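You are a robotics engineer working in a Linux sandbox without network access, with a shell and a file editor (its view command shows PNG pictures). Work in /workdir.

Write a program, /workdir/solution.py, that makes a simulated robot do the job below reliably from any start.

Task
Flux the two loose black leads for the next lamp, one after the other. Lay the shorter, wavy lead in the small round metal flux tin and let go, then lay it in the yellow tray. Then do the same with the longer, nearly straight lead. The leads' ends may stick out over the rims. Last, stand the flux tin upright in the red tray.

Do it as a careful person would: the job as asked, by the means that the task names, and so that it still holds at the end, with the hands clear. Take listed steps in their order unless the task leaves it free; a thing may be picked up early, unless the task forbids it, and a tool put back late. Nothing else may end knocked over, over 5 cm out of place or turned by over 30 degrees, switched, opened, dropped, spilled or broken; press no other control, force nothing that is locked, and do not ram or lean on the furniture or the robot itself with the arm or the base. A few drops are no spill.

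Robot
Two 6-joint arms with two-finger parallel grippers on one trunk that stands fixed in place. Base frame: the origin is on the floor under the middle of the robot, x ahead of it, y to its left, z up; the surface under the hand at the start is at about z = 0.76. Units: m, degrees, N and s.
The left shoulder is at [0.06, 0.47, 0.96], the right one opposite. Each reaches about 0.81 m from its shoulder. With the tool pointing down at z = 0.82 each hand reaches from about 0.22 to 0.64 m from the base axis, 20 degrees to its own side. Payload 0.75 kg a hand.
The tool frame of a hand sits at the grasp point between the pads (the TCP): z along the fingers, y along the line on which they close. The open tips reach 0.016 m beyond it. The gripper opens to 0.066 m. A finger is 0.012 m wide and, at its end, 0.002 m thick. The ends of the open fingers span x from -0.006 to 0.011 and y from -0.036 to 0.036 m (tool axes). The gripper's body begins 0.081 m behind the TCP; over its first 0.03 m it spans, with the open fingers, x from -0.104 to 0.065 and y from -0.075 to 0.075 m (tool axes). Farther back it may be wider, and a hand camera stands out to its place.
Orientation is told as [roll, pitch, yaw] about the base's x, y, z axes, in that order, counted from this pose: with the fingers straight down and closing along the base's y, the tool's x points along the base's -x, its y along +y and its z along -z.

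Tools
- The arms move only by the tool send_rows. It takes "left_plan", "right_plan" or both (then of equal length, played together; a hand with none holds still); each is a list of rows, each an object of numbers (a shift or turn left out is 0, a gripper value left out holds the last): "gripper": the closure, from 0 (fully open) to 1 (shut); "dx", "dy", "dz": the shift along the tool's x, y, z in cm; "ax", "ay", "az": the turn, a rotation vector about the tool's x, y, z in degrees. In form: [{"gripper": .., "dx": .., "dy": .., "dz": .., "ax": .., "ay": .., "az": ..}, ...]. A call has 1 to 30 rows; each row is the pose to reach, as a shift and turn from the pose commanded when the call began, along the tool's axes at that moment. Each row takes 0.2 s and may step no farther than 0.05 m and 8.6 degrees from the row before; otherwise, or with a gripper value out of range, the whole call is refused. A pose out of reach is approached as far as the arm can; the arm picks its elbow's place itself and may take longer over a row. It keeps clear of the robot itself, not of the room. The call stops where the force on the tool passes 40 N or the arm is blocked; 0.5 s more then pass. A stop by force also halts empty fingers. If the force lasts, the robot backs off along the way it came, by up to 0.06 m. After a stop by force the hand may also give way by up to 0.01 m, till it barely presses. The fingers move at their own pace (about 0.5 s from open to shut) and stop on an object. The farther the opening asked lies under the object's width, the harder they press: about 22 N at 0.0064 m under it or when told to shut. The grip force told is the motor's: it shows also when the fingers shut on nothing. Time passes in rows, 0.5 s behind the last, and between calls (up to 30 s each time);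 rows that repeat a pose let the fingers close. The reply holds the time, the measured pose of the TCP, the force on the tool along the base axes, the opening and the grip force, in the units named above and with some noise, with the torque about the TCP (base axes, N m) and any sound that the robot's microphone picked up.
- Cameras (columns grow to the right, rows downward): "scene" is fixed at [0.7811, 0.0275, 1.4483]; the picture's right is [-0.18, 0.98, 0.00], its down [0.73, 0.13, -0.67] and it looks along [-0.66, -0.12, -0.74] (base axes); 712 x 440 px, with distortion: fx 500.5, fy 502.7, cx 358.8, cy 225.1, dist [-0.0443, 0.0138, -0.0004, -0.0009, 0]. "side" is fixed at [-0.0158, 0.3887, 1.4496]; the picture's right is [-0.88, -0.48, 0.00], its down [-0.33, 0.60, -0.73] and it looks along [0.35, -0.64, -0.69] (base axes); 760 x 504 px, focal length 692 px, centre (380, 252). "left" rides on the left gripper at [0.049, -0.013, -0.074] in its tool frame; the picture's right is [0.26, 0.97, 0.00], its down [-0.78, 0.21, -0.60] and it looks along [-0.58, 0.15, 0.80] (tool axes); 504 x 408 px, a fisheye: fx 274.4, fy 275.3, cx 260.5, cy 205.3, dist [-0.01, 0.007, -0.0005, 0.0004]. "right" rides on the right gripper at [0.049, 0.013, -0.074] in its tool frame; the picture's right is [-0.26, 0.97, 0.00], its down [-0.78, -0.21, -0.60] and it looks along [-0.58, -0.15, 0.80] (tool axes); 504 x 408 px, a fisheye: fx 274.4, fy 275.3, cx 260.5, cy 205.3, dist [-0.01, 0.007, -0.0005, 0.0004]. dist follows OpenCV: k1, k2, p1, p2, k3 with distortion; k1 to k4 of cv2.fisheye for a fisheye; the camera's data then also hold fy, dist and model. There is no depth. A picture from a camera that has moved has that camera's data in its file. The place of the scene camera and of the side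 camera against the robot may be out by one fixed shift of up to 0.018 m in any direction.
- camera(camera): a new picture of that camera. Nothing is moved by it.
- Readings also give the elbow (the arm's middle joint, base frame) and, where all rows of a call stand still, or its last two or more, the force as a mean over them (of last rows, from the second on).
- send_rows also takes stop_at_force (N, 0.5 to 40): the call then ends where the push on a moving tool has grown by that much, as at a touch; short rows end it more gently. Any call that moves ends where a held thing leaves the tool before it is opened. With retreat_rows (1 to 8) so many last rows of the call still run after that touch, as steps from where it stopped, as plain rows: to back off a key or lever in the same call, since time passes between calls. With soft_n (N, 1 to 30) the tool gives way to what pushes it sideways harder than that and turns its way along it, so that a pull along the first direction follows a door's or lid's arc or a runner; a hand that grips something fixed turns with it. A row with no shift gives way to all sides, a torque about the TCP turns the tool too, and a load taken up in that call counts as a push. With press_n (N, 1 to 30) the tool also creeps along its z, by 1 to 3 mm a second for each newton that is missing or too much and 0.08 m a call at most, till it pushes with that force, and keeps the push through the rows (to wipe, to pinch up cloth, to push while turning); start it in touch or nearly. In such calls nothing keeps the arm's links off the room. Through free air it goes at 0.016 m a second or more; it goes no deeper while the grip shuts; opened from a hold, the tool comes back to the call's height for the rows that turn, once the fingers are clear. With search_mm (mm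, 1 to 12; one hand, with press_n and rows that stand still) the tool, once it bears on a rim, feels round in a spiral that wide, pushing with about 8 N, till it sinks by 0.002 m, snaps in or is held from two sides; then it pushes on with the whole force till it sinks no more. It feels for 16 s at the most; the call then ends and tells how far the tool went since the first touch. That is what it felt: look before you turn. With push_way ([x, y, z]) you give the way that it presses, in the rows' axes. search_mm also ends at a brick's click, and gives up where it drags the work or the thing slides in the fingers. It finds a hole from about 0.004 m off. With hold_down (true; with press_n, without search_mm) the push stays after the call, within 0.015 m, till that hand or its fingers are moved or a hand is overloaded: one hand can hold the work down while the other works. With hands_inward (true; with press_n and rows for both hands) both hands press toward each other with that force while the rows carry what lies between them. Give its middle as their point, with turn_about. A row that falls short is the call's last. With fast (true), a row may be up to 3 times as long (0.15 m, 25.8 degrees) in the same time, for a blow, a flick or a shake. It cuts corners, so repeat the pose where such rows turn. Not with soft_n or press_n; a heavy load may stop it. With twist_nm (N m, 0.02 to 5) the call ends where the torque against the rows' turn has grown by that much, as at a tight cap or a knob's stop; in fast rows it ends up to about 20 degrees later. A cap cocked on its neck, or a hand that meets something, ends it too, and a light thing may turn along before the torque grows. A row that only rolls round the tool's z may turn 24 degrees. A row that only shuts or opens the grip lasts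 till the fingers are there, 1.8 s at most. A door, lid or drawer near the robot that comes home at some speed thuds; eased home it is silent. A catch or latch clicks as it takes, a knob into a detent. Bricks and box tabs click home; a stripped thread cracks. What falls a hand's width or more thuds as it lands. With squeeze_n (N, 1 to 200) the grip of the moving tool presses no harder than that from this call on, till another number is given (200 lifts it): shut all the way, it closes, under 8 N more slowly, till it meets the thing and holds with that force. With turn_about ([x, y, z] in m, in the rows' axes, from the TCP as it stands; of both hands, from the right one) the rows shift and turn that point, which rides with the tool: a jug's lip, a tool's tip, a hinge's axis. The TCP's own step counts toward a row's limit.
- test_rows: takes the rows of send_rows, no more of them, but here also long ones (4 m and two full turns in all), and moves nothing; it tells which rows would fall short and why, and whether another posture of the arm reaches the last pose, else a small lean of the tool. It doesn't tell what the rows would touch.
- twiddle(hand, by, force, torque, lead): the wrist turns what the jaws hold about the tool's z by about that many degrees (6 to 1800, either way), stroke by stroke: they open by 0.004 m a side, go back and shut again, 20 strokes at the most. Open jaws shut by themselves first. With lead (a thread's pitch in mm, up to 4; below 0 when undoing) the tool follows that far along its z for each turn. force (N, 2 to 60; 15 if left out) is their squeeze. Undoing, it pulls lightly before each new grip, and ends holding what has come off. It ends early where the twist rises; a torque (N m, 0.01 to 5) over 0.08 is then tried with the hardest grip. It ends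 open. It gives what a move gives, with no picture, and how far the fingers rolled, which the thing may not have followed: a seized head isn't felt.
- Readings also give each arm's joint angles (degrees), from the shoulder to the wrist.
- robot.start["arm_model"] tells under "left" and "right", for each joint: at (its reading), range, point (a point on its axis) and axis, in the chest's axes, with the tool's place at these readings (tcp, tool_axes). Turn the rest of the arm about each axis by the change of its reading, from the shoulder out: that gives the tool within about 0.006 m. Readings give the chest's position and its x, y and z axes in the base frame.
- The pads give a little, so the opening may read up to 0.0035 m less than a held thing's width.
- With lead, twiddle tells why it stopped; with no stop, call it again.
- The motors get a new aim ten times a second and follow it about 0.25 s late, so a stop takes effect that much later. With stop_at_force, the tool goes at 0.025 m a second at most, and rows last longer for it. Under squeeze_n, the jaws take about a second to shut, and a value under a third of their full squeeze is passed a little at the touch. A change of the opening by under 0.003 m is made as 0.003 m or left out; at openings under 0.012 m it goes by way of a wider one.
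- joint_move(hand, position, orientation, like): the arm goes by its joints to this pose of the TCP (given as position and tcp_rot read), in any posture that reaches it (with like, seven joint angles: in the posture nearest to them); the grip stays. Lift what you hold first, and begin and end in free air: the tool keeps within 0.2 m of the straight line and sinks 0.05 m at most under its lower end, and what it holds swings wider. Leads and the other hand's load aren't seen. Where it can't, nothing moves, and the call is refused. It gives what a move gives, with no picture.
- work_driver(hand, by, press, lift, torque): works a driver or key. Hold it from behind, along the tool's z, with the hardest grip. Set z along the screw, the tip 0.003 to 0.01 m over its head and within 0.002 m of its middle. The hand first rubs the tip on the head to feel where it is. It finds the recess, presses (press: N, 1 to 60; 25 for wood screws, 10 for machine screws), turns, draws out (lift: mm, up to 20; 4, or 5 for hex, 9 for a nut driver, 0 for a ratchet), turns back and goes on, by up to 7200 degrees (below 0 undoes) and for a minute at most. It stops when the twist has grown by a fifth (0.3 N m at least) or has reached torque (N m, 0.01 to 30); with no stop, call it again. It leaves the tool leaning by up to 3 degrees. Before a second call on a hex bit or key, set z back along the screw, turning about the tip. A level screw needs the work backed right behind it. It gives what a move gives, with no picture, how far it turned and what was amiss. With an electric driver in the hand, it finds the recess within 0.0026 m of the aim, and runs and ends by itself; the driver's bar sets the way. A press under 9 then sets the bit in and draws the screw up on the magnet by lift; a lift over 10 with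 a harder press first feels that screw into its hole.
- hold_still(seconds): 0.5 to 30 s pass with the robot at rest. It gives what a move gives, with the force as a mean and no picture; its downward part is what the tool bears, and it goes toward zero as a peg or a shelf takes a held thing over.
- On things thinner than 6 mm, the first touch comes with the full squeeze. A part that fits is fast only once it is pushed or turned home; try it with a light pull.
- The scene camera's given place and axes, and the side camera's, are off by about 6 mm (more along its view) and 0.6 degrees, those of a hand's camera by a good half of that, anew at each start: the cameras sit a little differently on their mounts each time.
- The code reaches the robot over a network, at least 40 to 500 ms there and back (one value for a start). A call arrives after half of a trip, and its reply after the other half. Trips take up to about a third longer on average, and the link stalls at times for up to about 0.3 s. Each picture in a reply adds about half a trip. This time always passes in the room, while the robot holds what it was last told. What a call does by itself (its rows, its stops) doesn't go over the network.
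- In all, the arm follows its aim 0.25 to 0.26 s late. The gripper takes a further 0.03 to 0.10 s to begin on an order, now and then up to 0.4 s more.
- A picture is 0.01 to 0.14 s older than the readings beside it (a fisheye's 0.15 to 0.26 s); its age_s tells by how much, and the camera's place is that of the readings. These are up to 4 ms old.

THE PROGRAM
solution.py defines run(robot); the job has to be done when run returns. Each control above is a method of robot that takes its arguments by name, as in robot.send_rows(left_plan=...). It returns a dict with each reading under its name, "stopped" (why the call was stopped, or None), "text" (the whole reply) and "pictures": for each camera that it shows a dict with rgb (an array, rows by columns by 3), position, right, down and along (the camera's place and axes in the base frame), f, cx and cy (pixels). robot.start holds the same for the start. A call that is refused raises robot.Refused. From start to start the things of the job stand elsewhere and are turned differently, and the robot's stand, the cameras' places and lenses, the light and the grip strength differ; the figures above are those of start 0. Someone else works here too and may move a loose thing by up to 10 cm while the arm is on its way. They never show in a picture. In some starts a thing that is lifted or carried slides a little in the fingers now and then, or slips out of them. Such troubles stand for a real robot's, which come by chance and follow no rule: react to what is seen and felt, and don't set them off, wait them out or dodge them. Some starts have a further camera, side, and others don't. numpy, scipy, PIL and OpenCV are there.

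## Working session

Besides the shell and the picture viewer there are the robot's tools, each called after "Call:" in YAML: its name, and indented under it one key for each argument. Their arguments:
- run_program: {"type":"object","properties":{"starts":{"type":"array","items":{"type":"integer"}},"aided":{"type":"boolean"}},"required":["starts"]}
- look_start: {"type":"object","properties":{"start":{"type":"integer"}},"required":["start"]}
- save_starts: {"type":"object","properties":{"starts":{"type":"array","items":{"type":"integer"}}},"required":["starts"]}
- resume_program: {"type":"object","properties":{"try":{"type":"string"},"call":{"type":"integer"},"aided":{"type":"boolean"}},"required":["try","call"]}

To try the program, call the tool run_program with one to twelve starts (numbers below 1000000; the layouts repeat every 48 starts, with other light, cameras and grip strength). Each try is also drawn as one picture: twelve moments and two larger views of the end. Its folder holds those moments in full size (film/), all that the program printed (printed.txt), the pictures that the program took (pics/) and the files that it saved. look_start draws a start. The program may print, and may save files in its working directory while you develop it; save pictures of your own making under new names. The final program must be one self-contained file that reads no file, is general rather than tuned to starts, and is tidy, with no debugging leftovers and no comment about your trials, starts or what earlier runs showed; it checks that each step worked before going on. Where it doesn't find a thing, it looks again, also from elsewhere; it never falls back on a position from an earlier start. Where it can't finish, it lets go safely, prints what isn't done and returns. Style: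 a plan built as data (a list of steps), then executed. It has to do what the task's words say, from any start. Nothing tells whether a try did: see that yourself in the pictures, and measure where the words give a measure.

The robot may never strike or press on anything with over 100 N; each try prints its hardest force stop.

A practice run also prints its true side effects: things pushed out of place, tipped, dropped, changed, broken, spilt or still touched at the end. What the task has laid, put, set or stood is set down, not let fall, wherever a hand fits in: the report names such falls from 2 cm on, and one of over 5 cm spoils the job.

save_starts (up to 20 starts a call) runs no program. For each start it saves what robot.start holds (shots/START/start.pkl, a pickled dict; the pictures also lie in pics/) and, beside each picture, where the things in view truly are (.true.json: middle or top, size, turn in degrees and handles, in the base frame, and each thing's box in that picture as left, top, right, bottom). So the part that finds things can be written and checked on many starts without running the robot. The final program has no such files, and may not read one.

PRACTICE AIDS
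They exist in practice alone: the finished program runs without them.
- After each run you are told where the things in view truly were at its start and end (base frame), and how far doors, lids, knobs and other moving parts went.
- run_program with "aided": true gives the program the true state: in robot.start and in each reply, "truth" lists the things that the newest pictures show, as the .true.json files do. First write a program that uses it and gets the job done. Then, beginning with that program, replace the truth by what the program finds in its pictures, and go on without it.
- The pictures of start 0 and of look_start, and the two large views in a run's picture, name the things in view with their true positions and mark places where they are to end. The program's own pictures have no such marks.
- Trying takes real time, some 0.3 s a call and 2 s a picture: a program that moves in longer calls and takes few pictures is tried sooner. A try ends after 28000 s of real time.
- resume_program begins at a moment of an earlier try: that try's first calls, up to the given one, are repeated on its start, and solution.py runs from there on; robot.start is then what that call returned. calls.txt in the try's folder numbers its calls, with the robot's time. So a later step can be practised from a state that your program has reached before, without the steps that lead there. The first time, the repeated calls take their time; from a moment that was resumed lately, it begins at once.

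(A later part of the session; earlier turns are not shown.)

```bash
cd /workdir && cat dev/build.sh && wc -l src/*.py && cat src/a_head.py src/b_view.py
```

```text
#!/bin/sh
cd /workdir
if [ "$1" = final ]; then cat src/[a-y]_*.py > solution.py; else cat src/[a-z]_*.py > solution.py; fi
python -m py_compile solution.py && wc -l solution.py
  103 src/a_head.py
  188 src/b_view.py
  480 src/c_things.py
  155 src/d_arm.py
  131 src/e_choose.py
  340 src/f_job.py
   88 src/z_debug.py
 1485 total
"""Flux two leads in the tin, lay them in the yellow tray, and stand the tin in the red tray.

The job is a list of steps, each of which takes one thing to another. Things are found roughly in any
picture by their shape and colour, and measured exactly by the working hand's camera, close up, because
only that camera's place against the fingertips can be known well. Lengths are in m, angles in degrees.
"""
from dataclasses import dataclass
from functools import partial
from itertools import product

import cv2
import numpy as np
from scipy.interpolate import CubicSpline
from scipy.spatial.transform import Rotation

BENCH = 0.76
PLATE_EDGE, PLATE_TOP = 0.177, 0.835  # The robot's own base plate.
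WORK_AREA = ((0.17, -0.48), (0.64, 0.32))
UP = np.array([0.0, 0.0, 1.0])
TOOL_DOWN = np.diag([-1.0, 1.0, -1.0])
IMPOSSIBLE = 1000.0


# ---------------------------------------------------------------- geometry

def turn(axis, degrees):
    """Rotation matrices about the coordinate axis 0, 1 or 2."""
    c, s = np.cos(np.radians(degrees)), np.sin(np.radians(degrees))
    i, j = (axis + 1) % 3, (axis + 2) % 3
    matrix = np.zeros(c.shape + (3, 3))
    matrix[..., axis, axis] = 1
    matrix[..., i, i] = matrix[..., j, j] = c
    matrix[..., i, j], matrix[..., j, i] = -s, s
    return matrix


def spin(vector):
    """Rotation matrix of a rotation vector."""
    return Rotation.from_rotvec(vector, degrees=True).as_matrix()


def spin_of(matrix):
    return Rotation.from_matrix(matrix).as_rotvec(degrees=True)


def length(vector):
    return np.linalg.norm(vector, axis=-1)


def unit(vector):
    return vector / (length(vector)[..., None] + 1e-12)


def heading(vector):
    return np.degrees(np.arctan2(vector[..., 1], vector[..., 0]))


def wrap(degrees, period=360.0):
    return (degrees + period / 2) % period - period / 2


def ramp(value, low, high):
    """0 up to low, 1 from high on."""
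    return np.clip((value - low) / (high - low), 0.0, 1.0)


def combinations(*choices):
    """Every combination of the choices, as one array for each of them."""
    return [grid.ravel() for grid in np.meshgrid(*choices, indexing="ij")]


@dataclass
class Pose:
    """A place and a rotation matrix, or a stack of them."""
    p: np.ndarray
    R: np.ndarray

    def __getitem__(self, index):
        return Pose(self.p[index], self.R[index])

    def __matmul__(self, other):
        return Pose(self.p + self.R @ other.p, self.R @ other.R)

    def inverse(self):
        return Pose(-self.R.T @ self.p, self.R.T)

    def apply(self, points):
        return points @ self.R.swapaxes(-1, -2) + (self.p if self.p.ndim == 1 else self.p[:, None])

    def shifted(self, shift):
        return Pose(self.p + shift, self.R)

    def raised(self, height):
        return self.shifted(np.multiply.outer(height, UP))


class Failed(Exception):
    """An attempt went wrong, so that the step has to be tried again."""


class Lost(Failed):
    """A thing can't be found, so that trying again is of no use."""


# ---------------------------------------------------------------- pictures

# A finger's outline in the tool frame, y counted outward from its pad: down the outer edge, across the tip, up
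# the inner edge. With the further corners it encloses the whole finger.
FINGER_OUTLINE = np.array([[16.0, 20.6, -20.9], [9.1, 0.2, 18.9], [-0.8, -0.3, 17.0], [-27.0, 7.2, -51.5]]) / 1000
FINGER_CORNERS = np.array([[27, 4, -38], [28, 28, -38], [26, 30, -52], [20, 32, -70], [20, 3, -70], [-29, 4, -70],
                           [-30, 32, -70]]) / 1000
FINGERTIP = np.array([0.004, 0.0, 0.017])


def on_finger(points, side, opening):
    """Places points of the finger model on one finger (side -1 or 1), in the tool frame."""
    return (points + [0.0, opening / 2, 0.0]) * [1, side, 1]


class View:
    """A picture that tells the colour seen at points in space."""

    def __init__(self, picture):
        self.lens = picture
        self.eye = np.array(picture["position"], float)
        u, _, v = np.linalg.svd(np.array([picture["right"], picture["down"], picture["along"]], float))
        self.axes = u @ v
        self.rgb = cv2.GaussianBlur(np.asarray(picture["rgb"], np.float32), (0, 0), 0.6)
        self.clear = np.ones(self.rgb.shape[:2], np.float32)
        self.fisheye = picture.get("model") == "fisheye"
        if self.fisheye:
            rows, columns = np.indices(self.clear.shape)
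            self.clear[np.hypot(columns - picture["cx"], rows - picture["cy"]) > picture["f"]] = 0

    def project(self, points):
        x, y, z = np.moveaxis((points - self.eye) @ self.axes.T, -1, 0)
        k = self.lens.get("dist", np.zeros(5))
        if self.fisheye:
            radius = np.hypot(x, y) + 1e-12
            angle = np.arctan2(radius, z)
            scale = angle * np.polyval([k[3], k[2], k[1], k[0], 1.0], angle ** 2) / radius
            u, v = x * scale, y * scale
        else:
            x, y = (np.clip(c / np.maximum(z, 1e-6), -1.5, 1.5) for c in (x, y))
            r2 = x * x + y * y
            scale = np.polyval([k[4], k[1], k[0], 1.0], r2)
            u = x * scale + 2 * k[2] * x * y + k[3] * (r2 + 2 * x * x)
            v = y * scale + 2 * k[3] * x * y + k[2] * (r2 + 2 * y * y)
        f = self.lens["f"]
        return np.stack([u * f + self.lens["cx"], v * self.lens.get("fy", f) + self.lens["cy"]], -1)

    def colours(self, points):
        """The colours at a grid of points, and which of these points the picture shows."""
        pixels = self.project(points).astype(np.float32)
        return (cv2.remap(self.rgb, pixels, None, cv2.INTER_LINEAR, borderMode=cv2.BORDER_REPLICATE),
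                cv2.remap(self.clear, pixels, None, cv2.INTER_LINEAR) > 0.99)

    def pixel_size(self, point):
        return length(point - self.eye) / self.lens["f"]

    def onto(self, points, height):
        """Where the rays to the points meet a level plane."""
        rays = points - self.eye
        return self.eye + rays * ((height - self.eye[2]) / rays[..., 2:])

    def across(self, points, tangents):
        """Directions across a curve, as the camera sees it."""
        return unit(np.cross(tangents, points - self.eye))

    def profiles(self, points, directions, offsets):
        return self.colours(points[:, None] + directions[:, None] * np.asarray(offsets)[:, None])

    def hide(self, corners):
        """Marks what lies behind a convex body as not shown."""
        points = ((corners[:, None] + corners) / 2).reshape(-1, 3)
        hull = cv2.convexHull(self.project(points).round().astype(np.int32))
        cv2.fillConvexPoly(self.clear, hull, 0)
        cv2.polylines(self.clear, [hull], True, 0, 5)


class Plan:
    """A view laid out from above on a level plane, over a box of places and a margin round it."""

    def __init__(self, view, box, height, cell, margin):
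        self.cell, self.height = cell, height
        self.margin = int(np.ceil(margin / cell))
        self.low = np.array(box[0], float)
        self.size = np.ceil((np.array(box[1]) - self.low) / cell).astype(int)
        x, y = np.meshgrid(*(self.low[i] + cell * np.arange(-self.margin, self.size[i] + self.margin)
                             for i in (0, 1)), indexing="ij")
        self.rgb, self.seen = view.colours(np.dstack([x, y, np.full_like(x, height)]))
        self.middle = self.place(self.size / 2)

    def place(self, index):
        return np.append(self.low + self.cell * np.asarray(index), self.height)

    def inner(self, layer, shift=(0, 0)):
        """The part of a layer that lies over the box, shifted by whole cells."""
        i, j = self.margin + shift[0], self.margin + shift[1]
        return layer[i:i + self.size[0], j:j + self.size[1]]

    def total(self, layers, offsets):
        """For every place in the box, the sum of the layers' values, each at its offset from that place."""
        shifts = np.clip(np.round(offsets[:, :2] / self.cell), -self.margin, self.margin).astype(int)
        result = np.zeros(self.size, np.float32)
        for layer, shift in zip(layers, shifts):
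            result += self.inner(layer, shift)
        return result

    def lines(self, channel, flank, count):
        """For each of some directions: the channel along a short line, and along its two flanks."""
        for angle in np.arange(count) * np.pi / count:
            along = np.array([np.sin(angle), np.cos(angle)])
            kernel = np.zeros((9, 9), np.float32)
            cv2.line(kernel, *(np.round(4 + s * 2.4 * along).astype(int).tolist() for s in (-1, 1)), 1.0)
            line = cv2.filter2D(channel, -1, kernel / kernel.sum())
            shift = np.array([along[1], -along[0]]) * flank / self.cell
            yield line, *(cv2.warpAffine(line, np.c_[np.eye(2), s * shift], line.shape[1::-1],
                                         borderMode=cv2.BORDER_REPLICATE) for s in (-1, 1))


def direction_index(tangents, count):
    return np.round(np.arctan2(tangents[:, 1], tangents[:, 0]) * count / np.pi).astype(int) % count


def peak(scores):
    index = np.unravel_index(scores.argmax(), scores.shape)
    return float(scores[index]), index


def best_offsets(strength, offsets, reach):
    """For each profile: the offset of its strongest feature within reach, and that feature's strength."""
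    best = (strength * (1 - 0.4 * (offsets / reach) ** 2) - (abs(offsets) > reach)).argmax(1)
    return offsets[best], strength[np.arange(len(best)), best]


def fit_pose(pose, measure, reaches, slack):
    """Moves a pose till its model lies on the features that are seen near it.

    measure(pose, reach) gives model points, directions, the features' offsets along these, and weights.
    slack: how far the pose may well shift along, and turn about, the base axes.
    """
    stiffness = np.diag(0.001 / np.r_[slack[:3], np.radians(slack[3:])])
    total = np.zeros(6)
    for reach in reaches:
        points, directions, offsets, weights = measure(pose, reach)
        rows = np.hstack([directions, np.cross(points - pose.p, directions)])
        step = np.zeros(6)
        for scale in (1.0, 0.5, 0.25):
            w = weights / np.sqrt(1 + ((rows @ step - offsets) / (scale * reach)) ** 2)
            step = np.linalg.lstsq(np.vstack([rows * w[:, None], stiffness]),
                                   np.r_[offsets * w, -stiffness @ total], rcond=None)[0]
        total += step
        pose = Pose(pose.p + step[:3], spin(np.degrees(step[3:])) @ pose.R)
    return pose


def joined(parts):
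    return tuple(np.concatenate(column) for column in zip(*parts))


def camera_shift(picture, tool, opening):
    """How far a hand's camera sits from its stated place (tool axes), judged by the fingers' outline."""
    view = View(picture)
    pieces = [(0, np.linspace(0.35, 0.95, 12)), (1, np.linspace(0.25, 0.75, 4)), (2, np.linspace(0.03, 0.5, 12))]
    edge = np.diff(FINGER_OUTLINE, axis=0)
    outline = np.vstack([FINGER_OUTLINE[i] + np.outer(part, edge[i]) for i, part in pieces])
    ahead = outline + np.vstack([np.outer(np.ones_like(part), edge[i]) for i, part in pieces])
    points, onward = (tool.apply(np.vstack([on_finger(c, side, opening) for side in (-1, 1)])) - tool.p
                      for c in (outline, ahead))
    tangents = (onward - points) * np.repeat([1, -1], len(outline))[:, None]

    def rise(pose, offsets, half):
        at = pose.apply(points)
        outward = view.across(at, tangents)
        inside, outside = (np.log(view.profiles(at, outward, offsets + s * half)[0].max(-1) + 20) for s in (-1, 1))
        return at, outward, outside - inside

    def measure(pose, reach):
        offsets = np.linspace(-reach, reach, 41)
        at, outward, strength = rise(pose, offsets, 0.0005)
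        found, strength = best_offsets(strength, offsets, reach)
        return at, outward, found, 3 * ramp(strength, 0.1, 0.4)

    steps = np.arange(-0.009, 0.0091, 0.0015)
    guesses = [Pose(tool.p + np.array(shift) @ view.axes, np.eye(3))
               for shift in product(steps, steps, steps[::3])]
    guess = max(guesses, key=lambda pose: np.clip(rise(pose, np.zeros(1), 0.0013)[2], -1, 1).mean())
    fitted = fit_pose(guess, measure, (0.003, 0.002, 0.0015, 0.001), (0.005,) * 3 + (0.01,) * 3)
    return tool.R.T @ (tool.p - fitted.p)
```

```bash
cd /workdir && cat src/c_things.py
```

```text
# ---------------------------------------------------------------- the things, and how they are found

@dataclass
class Sighting:
    pose: Pose
    quality: float
    seen: float

    def worth(self):
        return self.quality + 0.5 * min(self.seen, 0.7)


def box_around(point, half):
    return point[:2] - half, point[:2] + half


def bench_edge(view, point):
    """The x at which the bench's wooden front edge is seen near a point."""
    plan = Plan(view, (point[:2] - [0.05, 0.04], point[:2] + [0.01, 0.04]), BENCH, 0.002, 0)
    warmth = np.log((plan.rgb[..., 0] + 20) / (plan.rgb[..., 2] + 20))
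    wood = plan.seen & (warmth > np.median(warmth) + 0.2)
    rows = np.flatnonzero(wood.sum(1) > 0.3 * plan.seen.sum(1) + 2)
    return plan.place((rows[0], 0))[0] if len(rows) else -np.inf


class Thing:
    """What is known of a thing."""

    def __init__(self, name):
        self.name = name
        self.pose = None  # Where it was last.
        self.misses = []  # Where on it pinches have failed.
        self.deeper = 0.0  # How much deeper than usual the next pinch has to reach.
        self.lifted = False  # Whether it was taken up, and has not been set down since.

    def note_miss(self, place, too_shallow):
        """Fingers that shut on nothing were too high; those that hold loosely have the thing too far up."""
        self.misses.append(place)
        self.deeper += 0.003 if too_shallow else -0.003
        if not -0.004 < self.deeper < 0.007:
            self.deeper = 0.0

    def note_lift(self):
        self.misses, self.deeper, self.lifted = [], 0.0, True


class Lead(Thing):
    """A stiff black lead: bare end, red cores, sheath, red cores, plug. Its x axis runs along it to the plug."""
    RADIUS = 0.0018
    DIRECTIONS = 12
    GOOD = 0.74
    BITE, ROLLS, DROOP, STANDS = 0.0065, (0, -7, 7, -17, 17, -30, 30), 0.36, False
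    STEREO = True

    def __init__(self, name, course_mm, balance_mm, resting_rolls):
        """course_mm: the middle line as it lies flat; its second point and the last but two end the sheath."""
        super().__init__(name)
        self.restings, self.edge = turn(0, np.array(resting_rolls)), -np.inf
        course = np.array(course_mm) / 1000
        knots = np.r_[0, np.cumsum(length(np.diff(course, axis=0)))]
        self.curve = CubicSpline(knots, course)
        self.sheath = np.arange(knots[1], knots[-3], 0.004)
        self.cores = np.array([[0.003, knots[1]], knots[-3:-1]])
        along = np.linspace(0, knots[-1], 90)
        self.body = self.curve(along)
        self.radii = np.where(along > knots[-2], 2 * self.RADIUS, self.RADIUS)
        self.beyond = np.vstack([self.curve(end) + np.outer([0.008, 0.012, 0.016], sign * self.curve(end, 1))
                                 for end, sign in ((0, -1), (knots[-1], 1))])
        self.balance = np.array(balance_mm) / 1000
        self.middle = along[length(self.body - self.balance).argmin()]
        self.halves = np.array([along < self.middle, along >= self.middle])
        self.centre = self.balance / 2

    def at(self, pose, along):
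        """Points and tangents, at distances along the lead."""
        return pose.apply(self.curve(along)), unit(self.curve(along, 1)) @ pose.R.T

    def anchors(self):
        """Where the lead can be pinched, its direction there, the way up, and a cost for the place.

        At the bench's edge it is taken where it lies farthest in, and drawn inward.
        """
        along = self.sheath[1:-1]
        points, tangents = self.at(self.pose, along)
        inward = points[:, 0] - self.edge
        cost = (((along - self.middle) / 0.02) ** 2 + length(self.curve(along, 2)) / 20
                + 24 * ramp(-inward, -0.014, 0.004))
        return points + np.outer(inward < 0.02, [0.002, 0, 0]), tangents, UP, cost

    def walls(self, points):
        """How far points lie beside the lead, and its height there, as for a container without an inside."""
        body = self.pose.apply(self.body[::3])
        distances = length(points[..., None, :2] - body[:, :2])
        top = body[distances.argmin(-1), 2] + 2 * self.RADIUS
        return distances.min(-1), top, top

    def layings(self, hold):
        """Ways to lay the held lead along the base's x axis: attitudes, shifts along it, and costs."""
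        hanging = TOOL_DOWN @ hold.R
        level = turn(1, np.degrees(np.arcsin(hanging[2, 0]))) @ turn(2, -heading(hanging[:, 0])) @ hanging
        slope, offset = np.array([(0, 0), (-9, 0), (9, 0), (-11, 0.012), (-11, 0.022), (11, -0.022), (11, -0.032)]).T
        index, roll = combinations(range(len(slope)), (0, -12, 12, -24, 24, -36, 36))
        return turn(1, slope[index]) @ turn(0, roll) @ level, offset[index], abs(slope[index]) / 11

    @staticmethod
    def darkness(line, flank):
        return (flank - line) / (flank + 25)

    @staticmethod
    def tints(rgb):
        """How red and how yellow colours are."""
        red, green, blue = np.moveaxis(rgb, -1, 0)
        return np.array([red - green, green - blue]) / (red + green + 30)

    @staticmethod
    def scales(view, point):
        """How far from the lead its flanks are taken, and how much of its contrast this camera keeps."""
        pixel = view.pixel_size(point)
        return max(0.0036, 2.4 * pixel), min(1.0, 0.0011 / pixel)

    def dark_profiles(self, view, points, tangents, offsets):
        """Directions across the lead; how much darker a line is than both flanks, and than one; what is in sight."""
        flank, sharpness = self.scales(view, points.mean(0))
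        across = view.across(points, tangents)
        colours, seen = zip(*(view.profiles(points, across, np.asarray(offsets) + s * flank) for s in (0, -1, 1)))
        line, *flanks = np.max(colours, -1)
        return across, *(self.darkness(line, side) / sharpness for side in np.sort(flanks, 0)), np.all(seen, 0)

    def red_profile(self, view, points, tangents):
        """How much redder than both flanks a line is, without being yellower, and what is in sight."""
        flank, sharpness = self.scales(view, points.mean(0))
        offsets = [-1.6 * flank, 1.6 * flank, -0.0026, -0.0013, 0.0, 0.0013, 0.0026]
        rgb, seen = view.profiles(points, view.across(points, tangents), offsets)
        tints = self.tints(rgb)
        redder, yellower = tints[..., 2:] - tints[..., :2].max(-1, keepdims=True)
        return (redder - np.maximum(yellower, 0)).max(1) / sharpness, seen.all(1)

    def measure(self, view, pose, reach):
        points, tangents = self.at(pose, self.sheath)
        offsets = np.linspace(-reach, reach, 25)
        across, dark, _, seen = self.dark_profiles(view, points, tangents, offsets)
        found, dark = best_offsets(dark * seen, offsets, reach)
        parts = [(points, across, found, ramp(dark, 0.06, 0.25))]
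        shifts = np.linspace(-2 * reach, 2 * reach, 25)
        for end, sign in ((self.cores[0, 1], -1), (self.cores[1, 0], 1)):
            point, tangent = self.at(pose, np.array([end]))
            (red, seen), (black, also) = (self.red_profile(view, point + np.outer(shifts + side, tangent), tangent)
                                          for side in (0.002 * sign, -0.002 * sign))
            reddening = (ramp(red, 0, 0.3) - ramp(black, 0, 0.3)) * seen * also
            found, rise = best_offsets(reddening[None], shifts, 2 * reach)
            onward = np.cross(unit(point - view.eye), view.across(point, tangent))
            parts.append((point, onward, found * (onward * tangent).sum(), 2 * ramp(rise, 0.15, 0.5)))
        return joined(parts)

    def judge(self, view, pose):
        """How well the picture shows the sheath, red cores at both its ends, and no more sheath beyond."""
        near = [-0.0007, 0.0, 0.0007]
        _, line, edge, seen = self.dark_profiles(view, *self.at(pose, self.sheath), near)
        seen = seen.all(1)
        sheath = np.maximum(ramp(line, 0.04, 0.22), 0.6 * ramp(edge, 0.2, 0.4)).max(1)
        quality = (sheath * seen).sum() / max(seen.sum(), 8)
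        for core in self.cores:
            red, shown = self.red_profile(view, *self.at(pose, np.linspace(core[0] - 0.002, core[1] + 0.002, 7)))
            missing = 1 - ramp(np.sort(red)[-3:].mean(), 0.03, 0.11) if shown.all() else 0.55
            quality -= 0.22 * missing * self.scales(view, pose.p)[1]
        beyond = pose.apply(self.beyond)
        _, line, _, shown = self.dark_profiles(view, beyond, np.repeat(beyond[[2, 5]] - beyond[[0, 3]], 3, 0), near)
        return quality - 0.15 * (ramp(line, 0.06, 0.25) * shown).max(1).mean(), seen.mean()

    def refine(self, views, pose, slack, reaches=(0.006, 0.005, 0.004, 0.003, 0.002, 0.002)):
        pose = fit_pose(pose, lambda at, reach: joined(self.measure(v, at, reach) for v in views), reaches, slack)
        poses = [fit_pose(pose, partial(self.measure, view), (0.002, 0.002), (0.002, 0.002, 0.0005, 0.3, 0.3, 0.5))
                 for view in views]
        quality, seen = np.array([self.judge(*pair) for pair in zip(views, poses)]).T
        return Sighting(poses[0], np.average(quality, weights=seen + 1e-6), seen.max())

    def guesses(self, view, box, height, attitudes):
        """The likeliest poses in the box, by matching the lead's shape to dark lines and red spots."""
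        plan = Plan(view, box, height, 0.0015, 0.12)
        flank, sharpness = self.scales(view, plan.middle)
        spread = np.ones((3, 3), np.uint8)
        seen = cv2.erode(plan.seen.astype(np.uint8), np.ones((7, 7), np.uint8)) > 0
        dark = [ramp(self.darkness(line, np.minimum(left, right)) / sharpness, 0.04, 0.3)
                for line, left, right in plan.lines(plan.rgb.max(-1), 1.2 * flank, self.DIRECTIONS)]
        dark = [cv2.dilate(np.where(seen, layer, 0.4).astype(np.float32), spread) for layer in dark]
        red = cv2.morphologyEx(self.tints(plan.rgb)[0], cv2.MORPH_TOPHAT, np.ones((7, 7), np.uint8))
        red = cv2.dilate((1.5 * ramp(red / sharpness, 0.03, 0.12) * seen).astype(np.float32), spread, iterations=2)
        along = np.r_[self.sheath[::2], self.cores.mean(1)]
        found = []
        for attitude in attitudes:
            matches = []
            for yaw in range(0, 360, 4):
                pose = Pose(plan.middle, turn(2, yaw) @ attitude)
                points, tangents = self.at(pose, along)
                flat = view.onto(points, height)
                tangents = view.onto(points + 0.001 * tangents, height) - flat
                layers = [dark[i] for i in direction_index(tangents[:-2], self.DIRECTIONS)] + [red, red]
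                score, index = peak(plan.total(layers, flat - plan.middle))
                matches.append((score, Pose(plan.place(index), pose.R)))
            found += [match for i, match in enumerate(matches)
                      if match[0] >= max(matches[i - 1][0], matches[(i + 1) % len(matches)][0])]
        return [pose for _, pose in sorted(found, key=lambda match: -match[0])]

    def find(self, view, box):
        """Looks for the lead resting on the bench."""
        guesses = self.guesses(view, box, BENCH + 0.003, self.restings)[:4 * len(self.restings)]
        return max((self.refine([view], guess, (0.02, 0.02, 0.001, 2, 2, 10)) for guess in guesses), key=Sighting.worth)

    def examine(self, views, containers):
        """Looks for the lead near its supposed place: flat on the bench, or in any attitude in or on a container."""
        box = box_around(self.pose.p, 0.06)
        flat = self.find(views[0], box)
        self.edge = bench_edge(views[0], flat.pose.p)
        if flat.worth() > 1.2 and self.room(flat.pose, containers) > 0.006:
            return flat
        attitudes = [turn(1, pitch) @ turn(0, roll) for pitch in (0, -18, 18) for roll in range(0, 360, 45)]
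        guesses = self.guesses(views[0], box, BENCH + 0.02, attitudes)[:24] + [flat.pose, self.pose]
        free = max((self.refine(views, guess, (0.02, 0.02, 0.01, 15, 15, 15)) for guess in guesses), key=Sighting.worth)
        if not len(self.bearings(free.pose, containers)[0]):
            return flat
        free.pose = self.settle(views[0], free.pose, containers)
        return free

    def settle(self, view, pose, containers):
        """Moves the lead along the camera's rays till it rests on what bears it."""
        return fit_pose(pose, lambda at, reach: joined([self.measure(view, at, reach), self.bearings(at, containers)]),
                        (0.006, 0.005, 0.004, 0.003, 0.002, 0.002), (0.02, 0.02, 0.02, 3, 3, 10))

    def room(self, pose, containers):
        """How far the lead keeps outside the containers."""
        return min((container.walls(pose.apply(self.body))[0].min() for container in containers), default=np.inf)

    def bearings(self, pose, containers):
        """Features to fit: where the lead rests on the floor or rim of the container that it reaches farthest into."""
        points = pose.apply(self.body)
        underside = points[:, 2] - self.radii
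        outside, level, floor = min((container.walls(points) for container in containers), key=lambda w: w[0].min())
        crossing = (outside.min() < -0.01) & (np.convolve(outside > 0.005, np.ones(13), "same") > 0)
        parts = self.halves & (abs(outside) < 0.0035) & (crossing | (underside > level - 0.016))
        if outside.max() < 0.005:
            level, parts = floor, [outside < 0.005]
        lowest = [np.where(part, underside, np.inf).argmin() for part in parts if part.any()]
        return points[lowest], np.tile(UP, (len(lowest), 1)), level - underside[lowest], np.full(len(lowest), 8.0)

    def follow(self, view):
        """Finds the lead again, very near its known place and at its known height."""
        across = unit(np.cross(UP, self.pose.R[:, 0]))
        return max((self.refine([view], self.pose.shifted(shift * across), (0.01, 0.01, 0.0005, 1, 1, 4),
                                (0.009, 0.007, 0.005, 0.004, 0.003, 0.002)) for shift in (0, -0.006, 0.006)),
                   key=Sighting.worth)

    def view_yaws(self):
        return heading(self.pose.R[:, 0]) + np.array([0, 180])

    def lies_in(self, target):
        return target.walls(self.pose.apply(np.array([np.zeros(3), self.balance])))[0].max() < -0.007


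class Container(Thing):
    """What the tin and the trays have in common."""
    STEREO = False

    def examine(self, views, containers):
        return self.find(views[0], box_around(self.pose.p, 0.06))

    def follow(self, view):
        return self.find(view, box_around(self.pose.p, 0.03))

    def view_yaws(self):
        return np.arange(0, 360, 15)

    def seeming_rise(self, view, point):
        """How much too high a hand's picture shows what lies at a point, as far as this container tells."""
        return 0.0


class Tin(Container):
    """The flux tin: a brown ring round a pale disc of flux. Its origin is the middle of its rim."""
    RADIUS, WALL, HEIGHT, DEPTH = 0.0316, 0.003, 0.023, 0.016
    FLUX_RADIUS, FLUX_DEPTH = 0.0264, 0.01
    GOOD, UPRIGHT = 0.75, np.cos(np.radians(14))
    BITE, ROLLS, DROOP, STANDS, ROOM = 0.011, (8,), 0.16, True, 0.003
    OUTWARD = turn(2, np.arange(48) * 7.5)[..., 0]
    ROUND = np.cross(UP, OUTWARD)

    def __init__(self, name):
        super().__init__(name)
        self.body = np.vstack([self.RADIUS * self.OUTWARD, self.RADIUS * self.OUTWARD - self.HEIGHT * UP])
        self.radii, self.centre = np.zeros(len(self.body)), np.zeros(3)

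    def anchors(self):
        """Where the wall can be pinched, its direction there, the way up along it, and no extra cost."""
        points = self.pose.apply((self.RADIUS - self.WALL / 2) * self.OUTWARD)
        return points, self.ROUND @ self.pose.R.T, self.pose.R[:, 2], 0.0

    def layings(self, hold):
        """Ways to stand the held tin with the hand toward the base's x axis: attitudes, shifts along it, and costs."""
        offset = np.array([0, -0.01, 0.01, -0.02, 0.02])
        return turn(2, np.full(5, -heading(hold.inverse().apply(FINGERTIP)))), offset, np.zeros(5)

    def walls(self, points):
        """How far points lie outside the wall, the height of its rim, and that of the floor inside it."""
        outside = length((points - self.pose.p)[..., :2]) - self.RADIUS + self.WALL / 2
        return outside, self.pose.p[2], self.pose.p[2] - self.DEPTH

    @staticmethod
    def paler(inside, outside):
        return np.log((inside.min(-1) + 20) / (outside.min(-1) + 20)) / 0.3

    @staticmethod
    def browner(inside, outside):
        """How much warmer than the bench, or less red than a tray, the first colour is."""
        tints = [rgb / (rgb.sum(-1, keepdims=True) + 30) for rgb in (inside, outside)]
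        red, green, blue = np.moveaxis(tints[0] - tints[1], -1, 0)
        return np.maximum(red - blue, (green - red) / 2) / 0.06

    def rings(self, view, pose):
        """The rim's outline and the outline of as much flux as is in sight, each with the contrast across it."""
        eye = pose.inverse().apply(view.eye)
        flux = self.FLUX_RADIUS * self.OUTWARD - self.FLUX_DEPTH * UP
        opening = self.RADIUS - self.WALL
        hidden = length(flux + (eye - flux) * self.FLUX_DEPTH / (eye[2] + self.FLUX_DEPTH)) > opening
        flux[hidden] = opening * self.OUTWARD[hidden]
        return (pose.apply(self.RADIUS * self.OUTWARD), self.browner), (pose.apply(flux), self.paler)

    def edges(self, view, pose, offsets, half):
        """For both rings: points, inward directions, contrasts at offsets along these, and what is in sight."""
        half = max(half, view.pixel_size(pose.p))
        for points, contrast in self.rings(view, pose):
            inward = view.across(points, self.ROUND @ pose.R.T)
            (inside, seen), (outside, also) = (view.profiles(points, inward, offsets + s * half) for s in (1, -1))
            yield points, inward, contrast(inside, outside) * seen * also, (seen & also).all(1)

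    def measure(self, view, pose, reach):
        offsets = np.linspace(-reach, reach, 25)
        parts = []
        for weight, (points, inward, contrast, _) in zip((1.0, 0.6), self.edges(view, pose, offsets, 0.0008)):
            found, contrast = best_offsets(contrast / np.maximum(contrast.max(1, keepdims=True), 1), offsets, reach)
            parts.append((points, inward, found, weight * ramp(contrast, 0.15, 0.8)))
        return joined(parts)

    def judge(self, view, pose):
        """How well the picture shows both rings, and cream-coloured flux within them."""
        (_, _, rim, seen), (edge, _, flux, also) = self.edges(view, pose, np.array([-0.0005, 0.0005]), 0.0016)
        quality = sum(weight * (ramp(contrast.max(1), 0.2, 0.7) * shown).sum() / max(shown.sum(), 12)
                      for weight, contrast, shown in ((0.6, rim, seen), (0.4, flux, also)))
        rgb, shown = view.colours(edge.mean(0) + (edge - edge.mean(0)) * np.array([0.2, 0.5, 0.8])[:, None, None])
        if shown.sum() < 20:
            return 0.0, seen.mean()
        rgb = np.median(rgb[shown], 0)
        return quality - 0.5 * ramp(np.ptp(rgb) / (rgb.max() + 1), 0.4, 0.55), seen.mean()

    def refine(self, view, pose, slack):
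        pose = fit_pose(pose, partial(self.measure, view), (0.008, 0.006, 0.004, 0.003, 0.002, 0.0015, 0.001), slack)
        return Sighting(pose, *self.judge(view, pose))

    def guesses(self, view, box):
        """The places in the box that look most like the middle of the two rings."""
        plan = Plan(view, box, BENCH + self.HEIGHT, 0.0015, 0.04)
        rgb = cv2.blur(plan.rgb, (3, 3))
        scores = np.zeros(plan.size, np.float32)
        for way in self.OUTWARD[::3, :2] / plan.cell:
            for contrast, *radii in ((self.paler, 0.014, 0.029), (self.browner, 0.027, 0.037)):
                inside, outside = (np.round(radius * way).astype(int) for radius in radii)
                scores += np.where(plan.inner(plan.seen, inside) & plan.inner(plan.seen, outside),
                                   ramp(contrast(plan.inner(rgb, inside), plan.inner(rgb, outside)), 0.1, 1.0), 0.4)
        scores = cv2.GaussianBlur(scores, (0, 0), 1.5)
        for _ in range(8):
            _, index = peak(scores)
            cv2.circle(scores, (int(index[1]), int(index[0])), 6, 0, -1)
            yield plan.place(index)

    def find(self, view, box):
        """Looks for the tin standing upright; it may seem higher or lower, since a hand's pose is read roughly."""
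        slack = (0.02, 0.02, 0.003 if view.fisheye else 0.0003, 0.3, 0.3, 0.01)
        sighting = max((self.refine(view, Pose(place, np.eye(3)), slack) for place in self.guesses(view, box)),
                       key=Sighting.worth)
        sighting.pose.p[2] = BENCH + self.HEIGHT
        return sighting

    def seeming_rise(self, view, point):
        sighting = self.find(view, box_around(self.pose.p, 0.04))
        if sighting.quality < self.GOOD or sighting.seen < 0.6 or length((point - sighting.pose.p)[:2]) > 0.05:
            return 0.0
        for _ in range(2):
            sighting = self.refine(view, sighting.pose, (0.02, 0.02, 0.02, 0.3, 0.3, 0.01))
        return np.clip(sighting.pose.p[2] - BENCH - self.HEIGHT, -0.009, 0.009)

    def examine(self, views, containers):
        """Looks for the tin near its supposed place: upright, or else leaning on something."""
        upright = super().examine(views, containers)
        leans = [np.eye(3)] + [spin(25 * axis) for axis in self.OUTWARD[::8]]
        place = views[0].onto(upright.pose.p, BENCH + self.HEIGHT + 0.012)
        free = max((self.refine(views[0], Pose(place, lean), (0.02, 0.02, 0.02, 20, 20, 0.01)) for lean in leans),
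                   key=Sighting.worth)
        return free if free.pose.R[2, 2] < self.UPRIGHT and free.quality > upright.quality + 0.05 else upright

    def follow(self, view):
        if self.pose.R[2, 2] > self.UPRIGHT:
            return super().follow(view)
        return self.refine(view, self.pose, (0.01, 0.01, 0.0005, 1, 1, 0.01))

    def lies_in(self, target):
        return self.pose.R[2, 2] > self.UPRIGHT and target.walls(self.pose.apply(self.body))[0].max() < 0.002


class Tray(Container):
    """A coloured tray. Its origin is the middle of its rim, and its x axis runs along its long side."""
    HALF, HEIGHT, DEPTH = np.array([0.07, 0.05]), 0.028, 0.025
    GOOD = 0.6
    ROOM = 0.025

    def __init__(self, name, hue):
        super().__init__(name)
        self.hue = hue

    def walls(self, points):
        """How far points lie outside the wall, the height of its rim, and that of the floor inside it."""
        over = abs(((points - self.pose.p) @ self.pose.R)[..., :2]) - (self.HALF - 0.002)
        return length(np.maximum(over, 0)) + np.minimum(over.max(-1), 0), self.pose.p[2], self.pose.p[2] - self.DEPTH

    def outline(self, view, pose):
        """The tray's corners, as seen on the plane of its rim, from its middle."""
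        corners = np.array(list(product((-1, 1), (-1, 1))))
        rim = np.c_[corners * self.HALF, np.zeros(4)]
        foot = np.c_[corners * (self.HALF - 0.005), np.full(4, -self.HEIGHT)]
        return (view.onto(pose.apply(np.vstack([rim, foot])), pose.p[2]) - pose.p)[:, :2]

    def match(self, view, box, height, cell, yaws):
        """The pose at which the tray's outline covers most of its colour, with its rim at that height."""
        plan = Plan(view, box, height, cell, 0.13)
        hue, saturation, value = cv2.split(cv2.cvtColor(plan.rgb / 255, cv2.COLOR_RGB2HSV))
        coloured = (abs(wrap(hue - self.hue)) < 18) & (saturation > 0.27) & (value > 0.15)
        votes = (np.where(coloured, 1.0, np.where(value < 0.25, -0.3, -1.0)) * plan.seen).astype(np.float32)
        x, y = np.indices(plan.size)
        best = (-np.inf,)
        for yaw in yaws:
            corners = self.outline(view, Pose(plan.middle, turn(2, yaw))) / cell + plan.margin
            shape = np.zeros((2 * plan.margin + 1,) * 2, np.float32)
            cv2.fillConvexPoly(shape, cv2.convexHull((16 * corners[:, ::-1]).round().astype(np.int32)), 1.0, shift=4)
            scores = cv2.matchTemplate(votes, shape, cv2.TM_CCORR)[:plan.size[0], :plan.size[1]] / shape.sum()
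            if self.pose is not None:
                away = np.hypot(plan.low[0] + cell * x - self.pose.p[0], plan.low[1] + cell * y - self.pose.p[1])
                scores -= 0.5 * np.minimum(away, 0.04) + 0.0005 * abs(wrap(yaw - heading(self.pose.R[:, 0]), 180))
            score, index = peak(scores)
            if score > best[0]:
                best = score, index, yaw, shape
        _, (i, j), yaw, shape = best
        seen, coloured = (layer[i:i + len(shape), j:j + len(shape)] for layer in (plan.seen, coloured & plan.seen))
        around = (cv2.dilate(shape, np.ones((3, 3)), iterations=int(0.012 / cell)) - shape) * seen
        quality = (coloured * shape).sum() / ((seen * shape).sum() + 1) - (coloured * around).sum() / (around.sum() + 1)
        return Sighting(Pose(plan.place((i, j)), turn(2, yaw)), quality, (seen * shape).sum() / shape.sum())

    def find(self, view, box):
        """Looks for the tray on the bench; it may seem higher or lower, since a hand's height is read roughly."""
        rim = BENCH + self.HEIGHT
        rough = self.match(view, box, rim, 0.003, range(0, 180, 6)).pose
        yaws = heading(rough.R[:, 0]) + np.arange(-20, 21, 2)
        sighting = max((self.match(view, box_around(rough.p, 0.03), rim + off, 0.0015, yaws)
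                        for off in ((-0.01, -0.005, 0, 0.005, 0.01) if view.fisheye else (0,))),
                       key=lambda sighting: sighting.quality - 3 * abs(sighting.pose.p[2] - rim))
        sighting.pose.p[2] = rim
        return sighting


class FarCorners:
    """The bench's corners beyond the work, where tall equipment may stand."""
    X, Y, TOP = 0.425, 0.405, 0.915

    @classmethod
    def walls(cls, points):
        return np.maximum(cls.X - points[..., 0], cls.Y - abs(points[..., 1])), cls.TOP, cls.TOP


@dataclass
class FreeSpot:
    """A place on the bench to put a thing down for a while."""
    pose: Pose
    ROOM = 0.02
```

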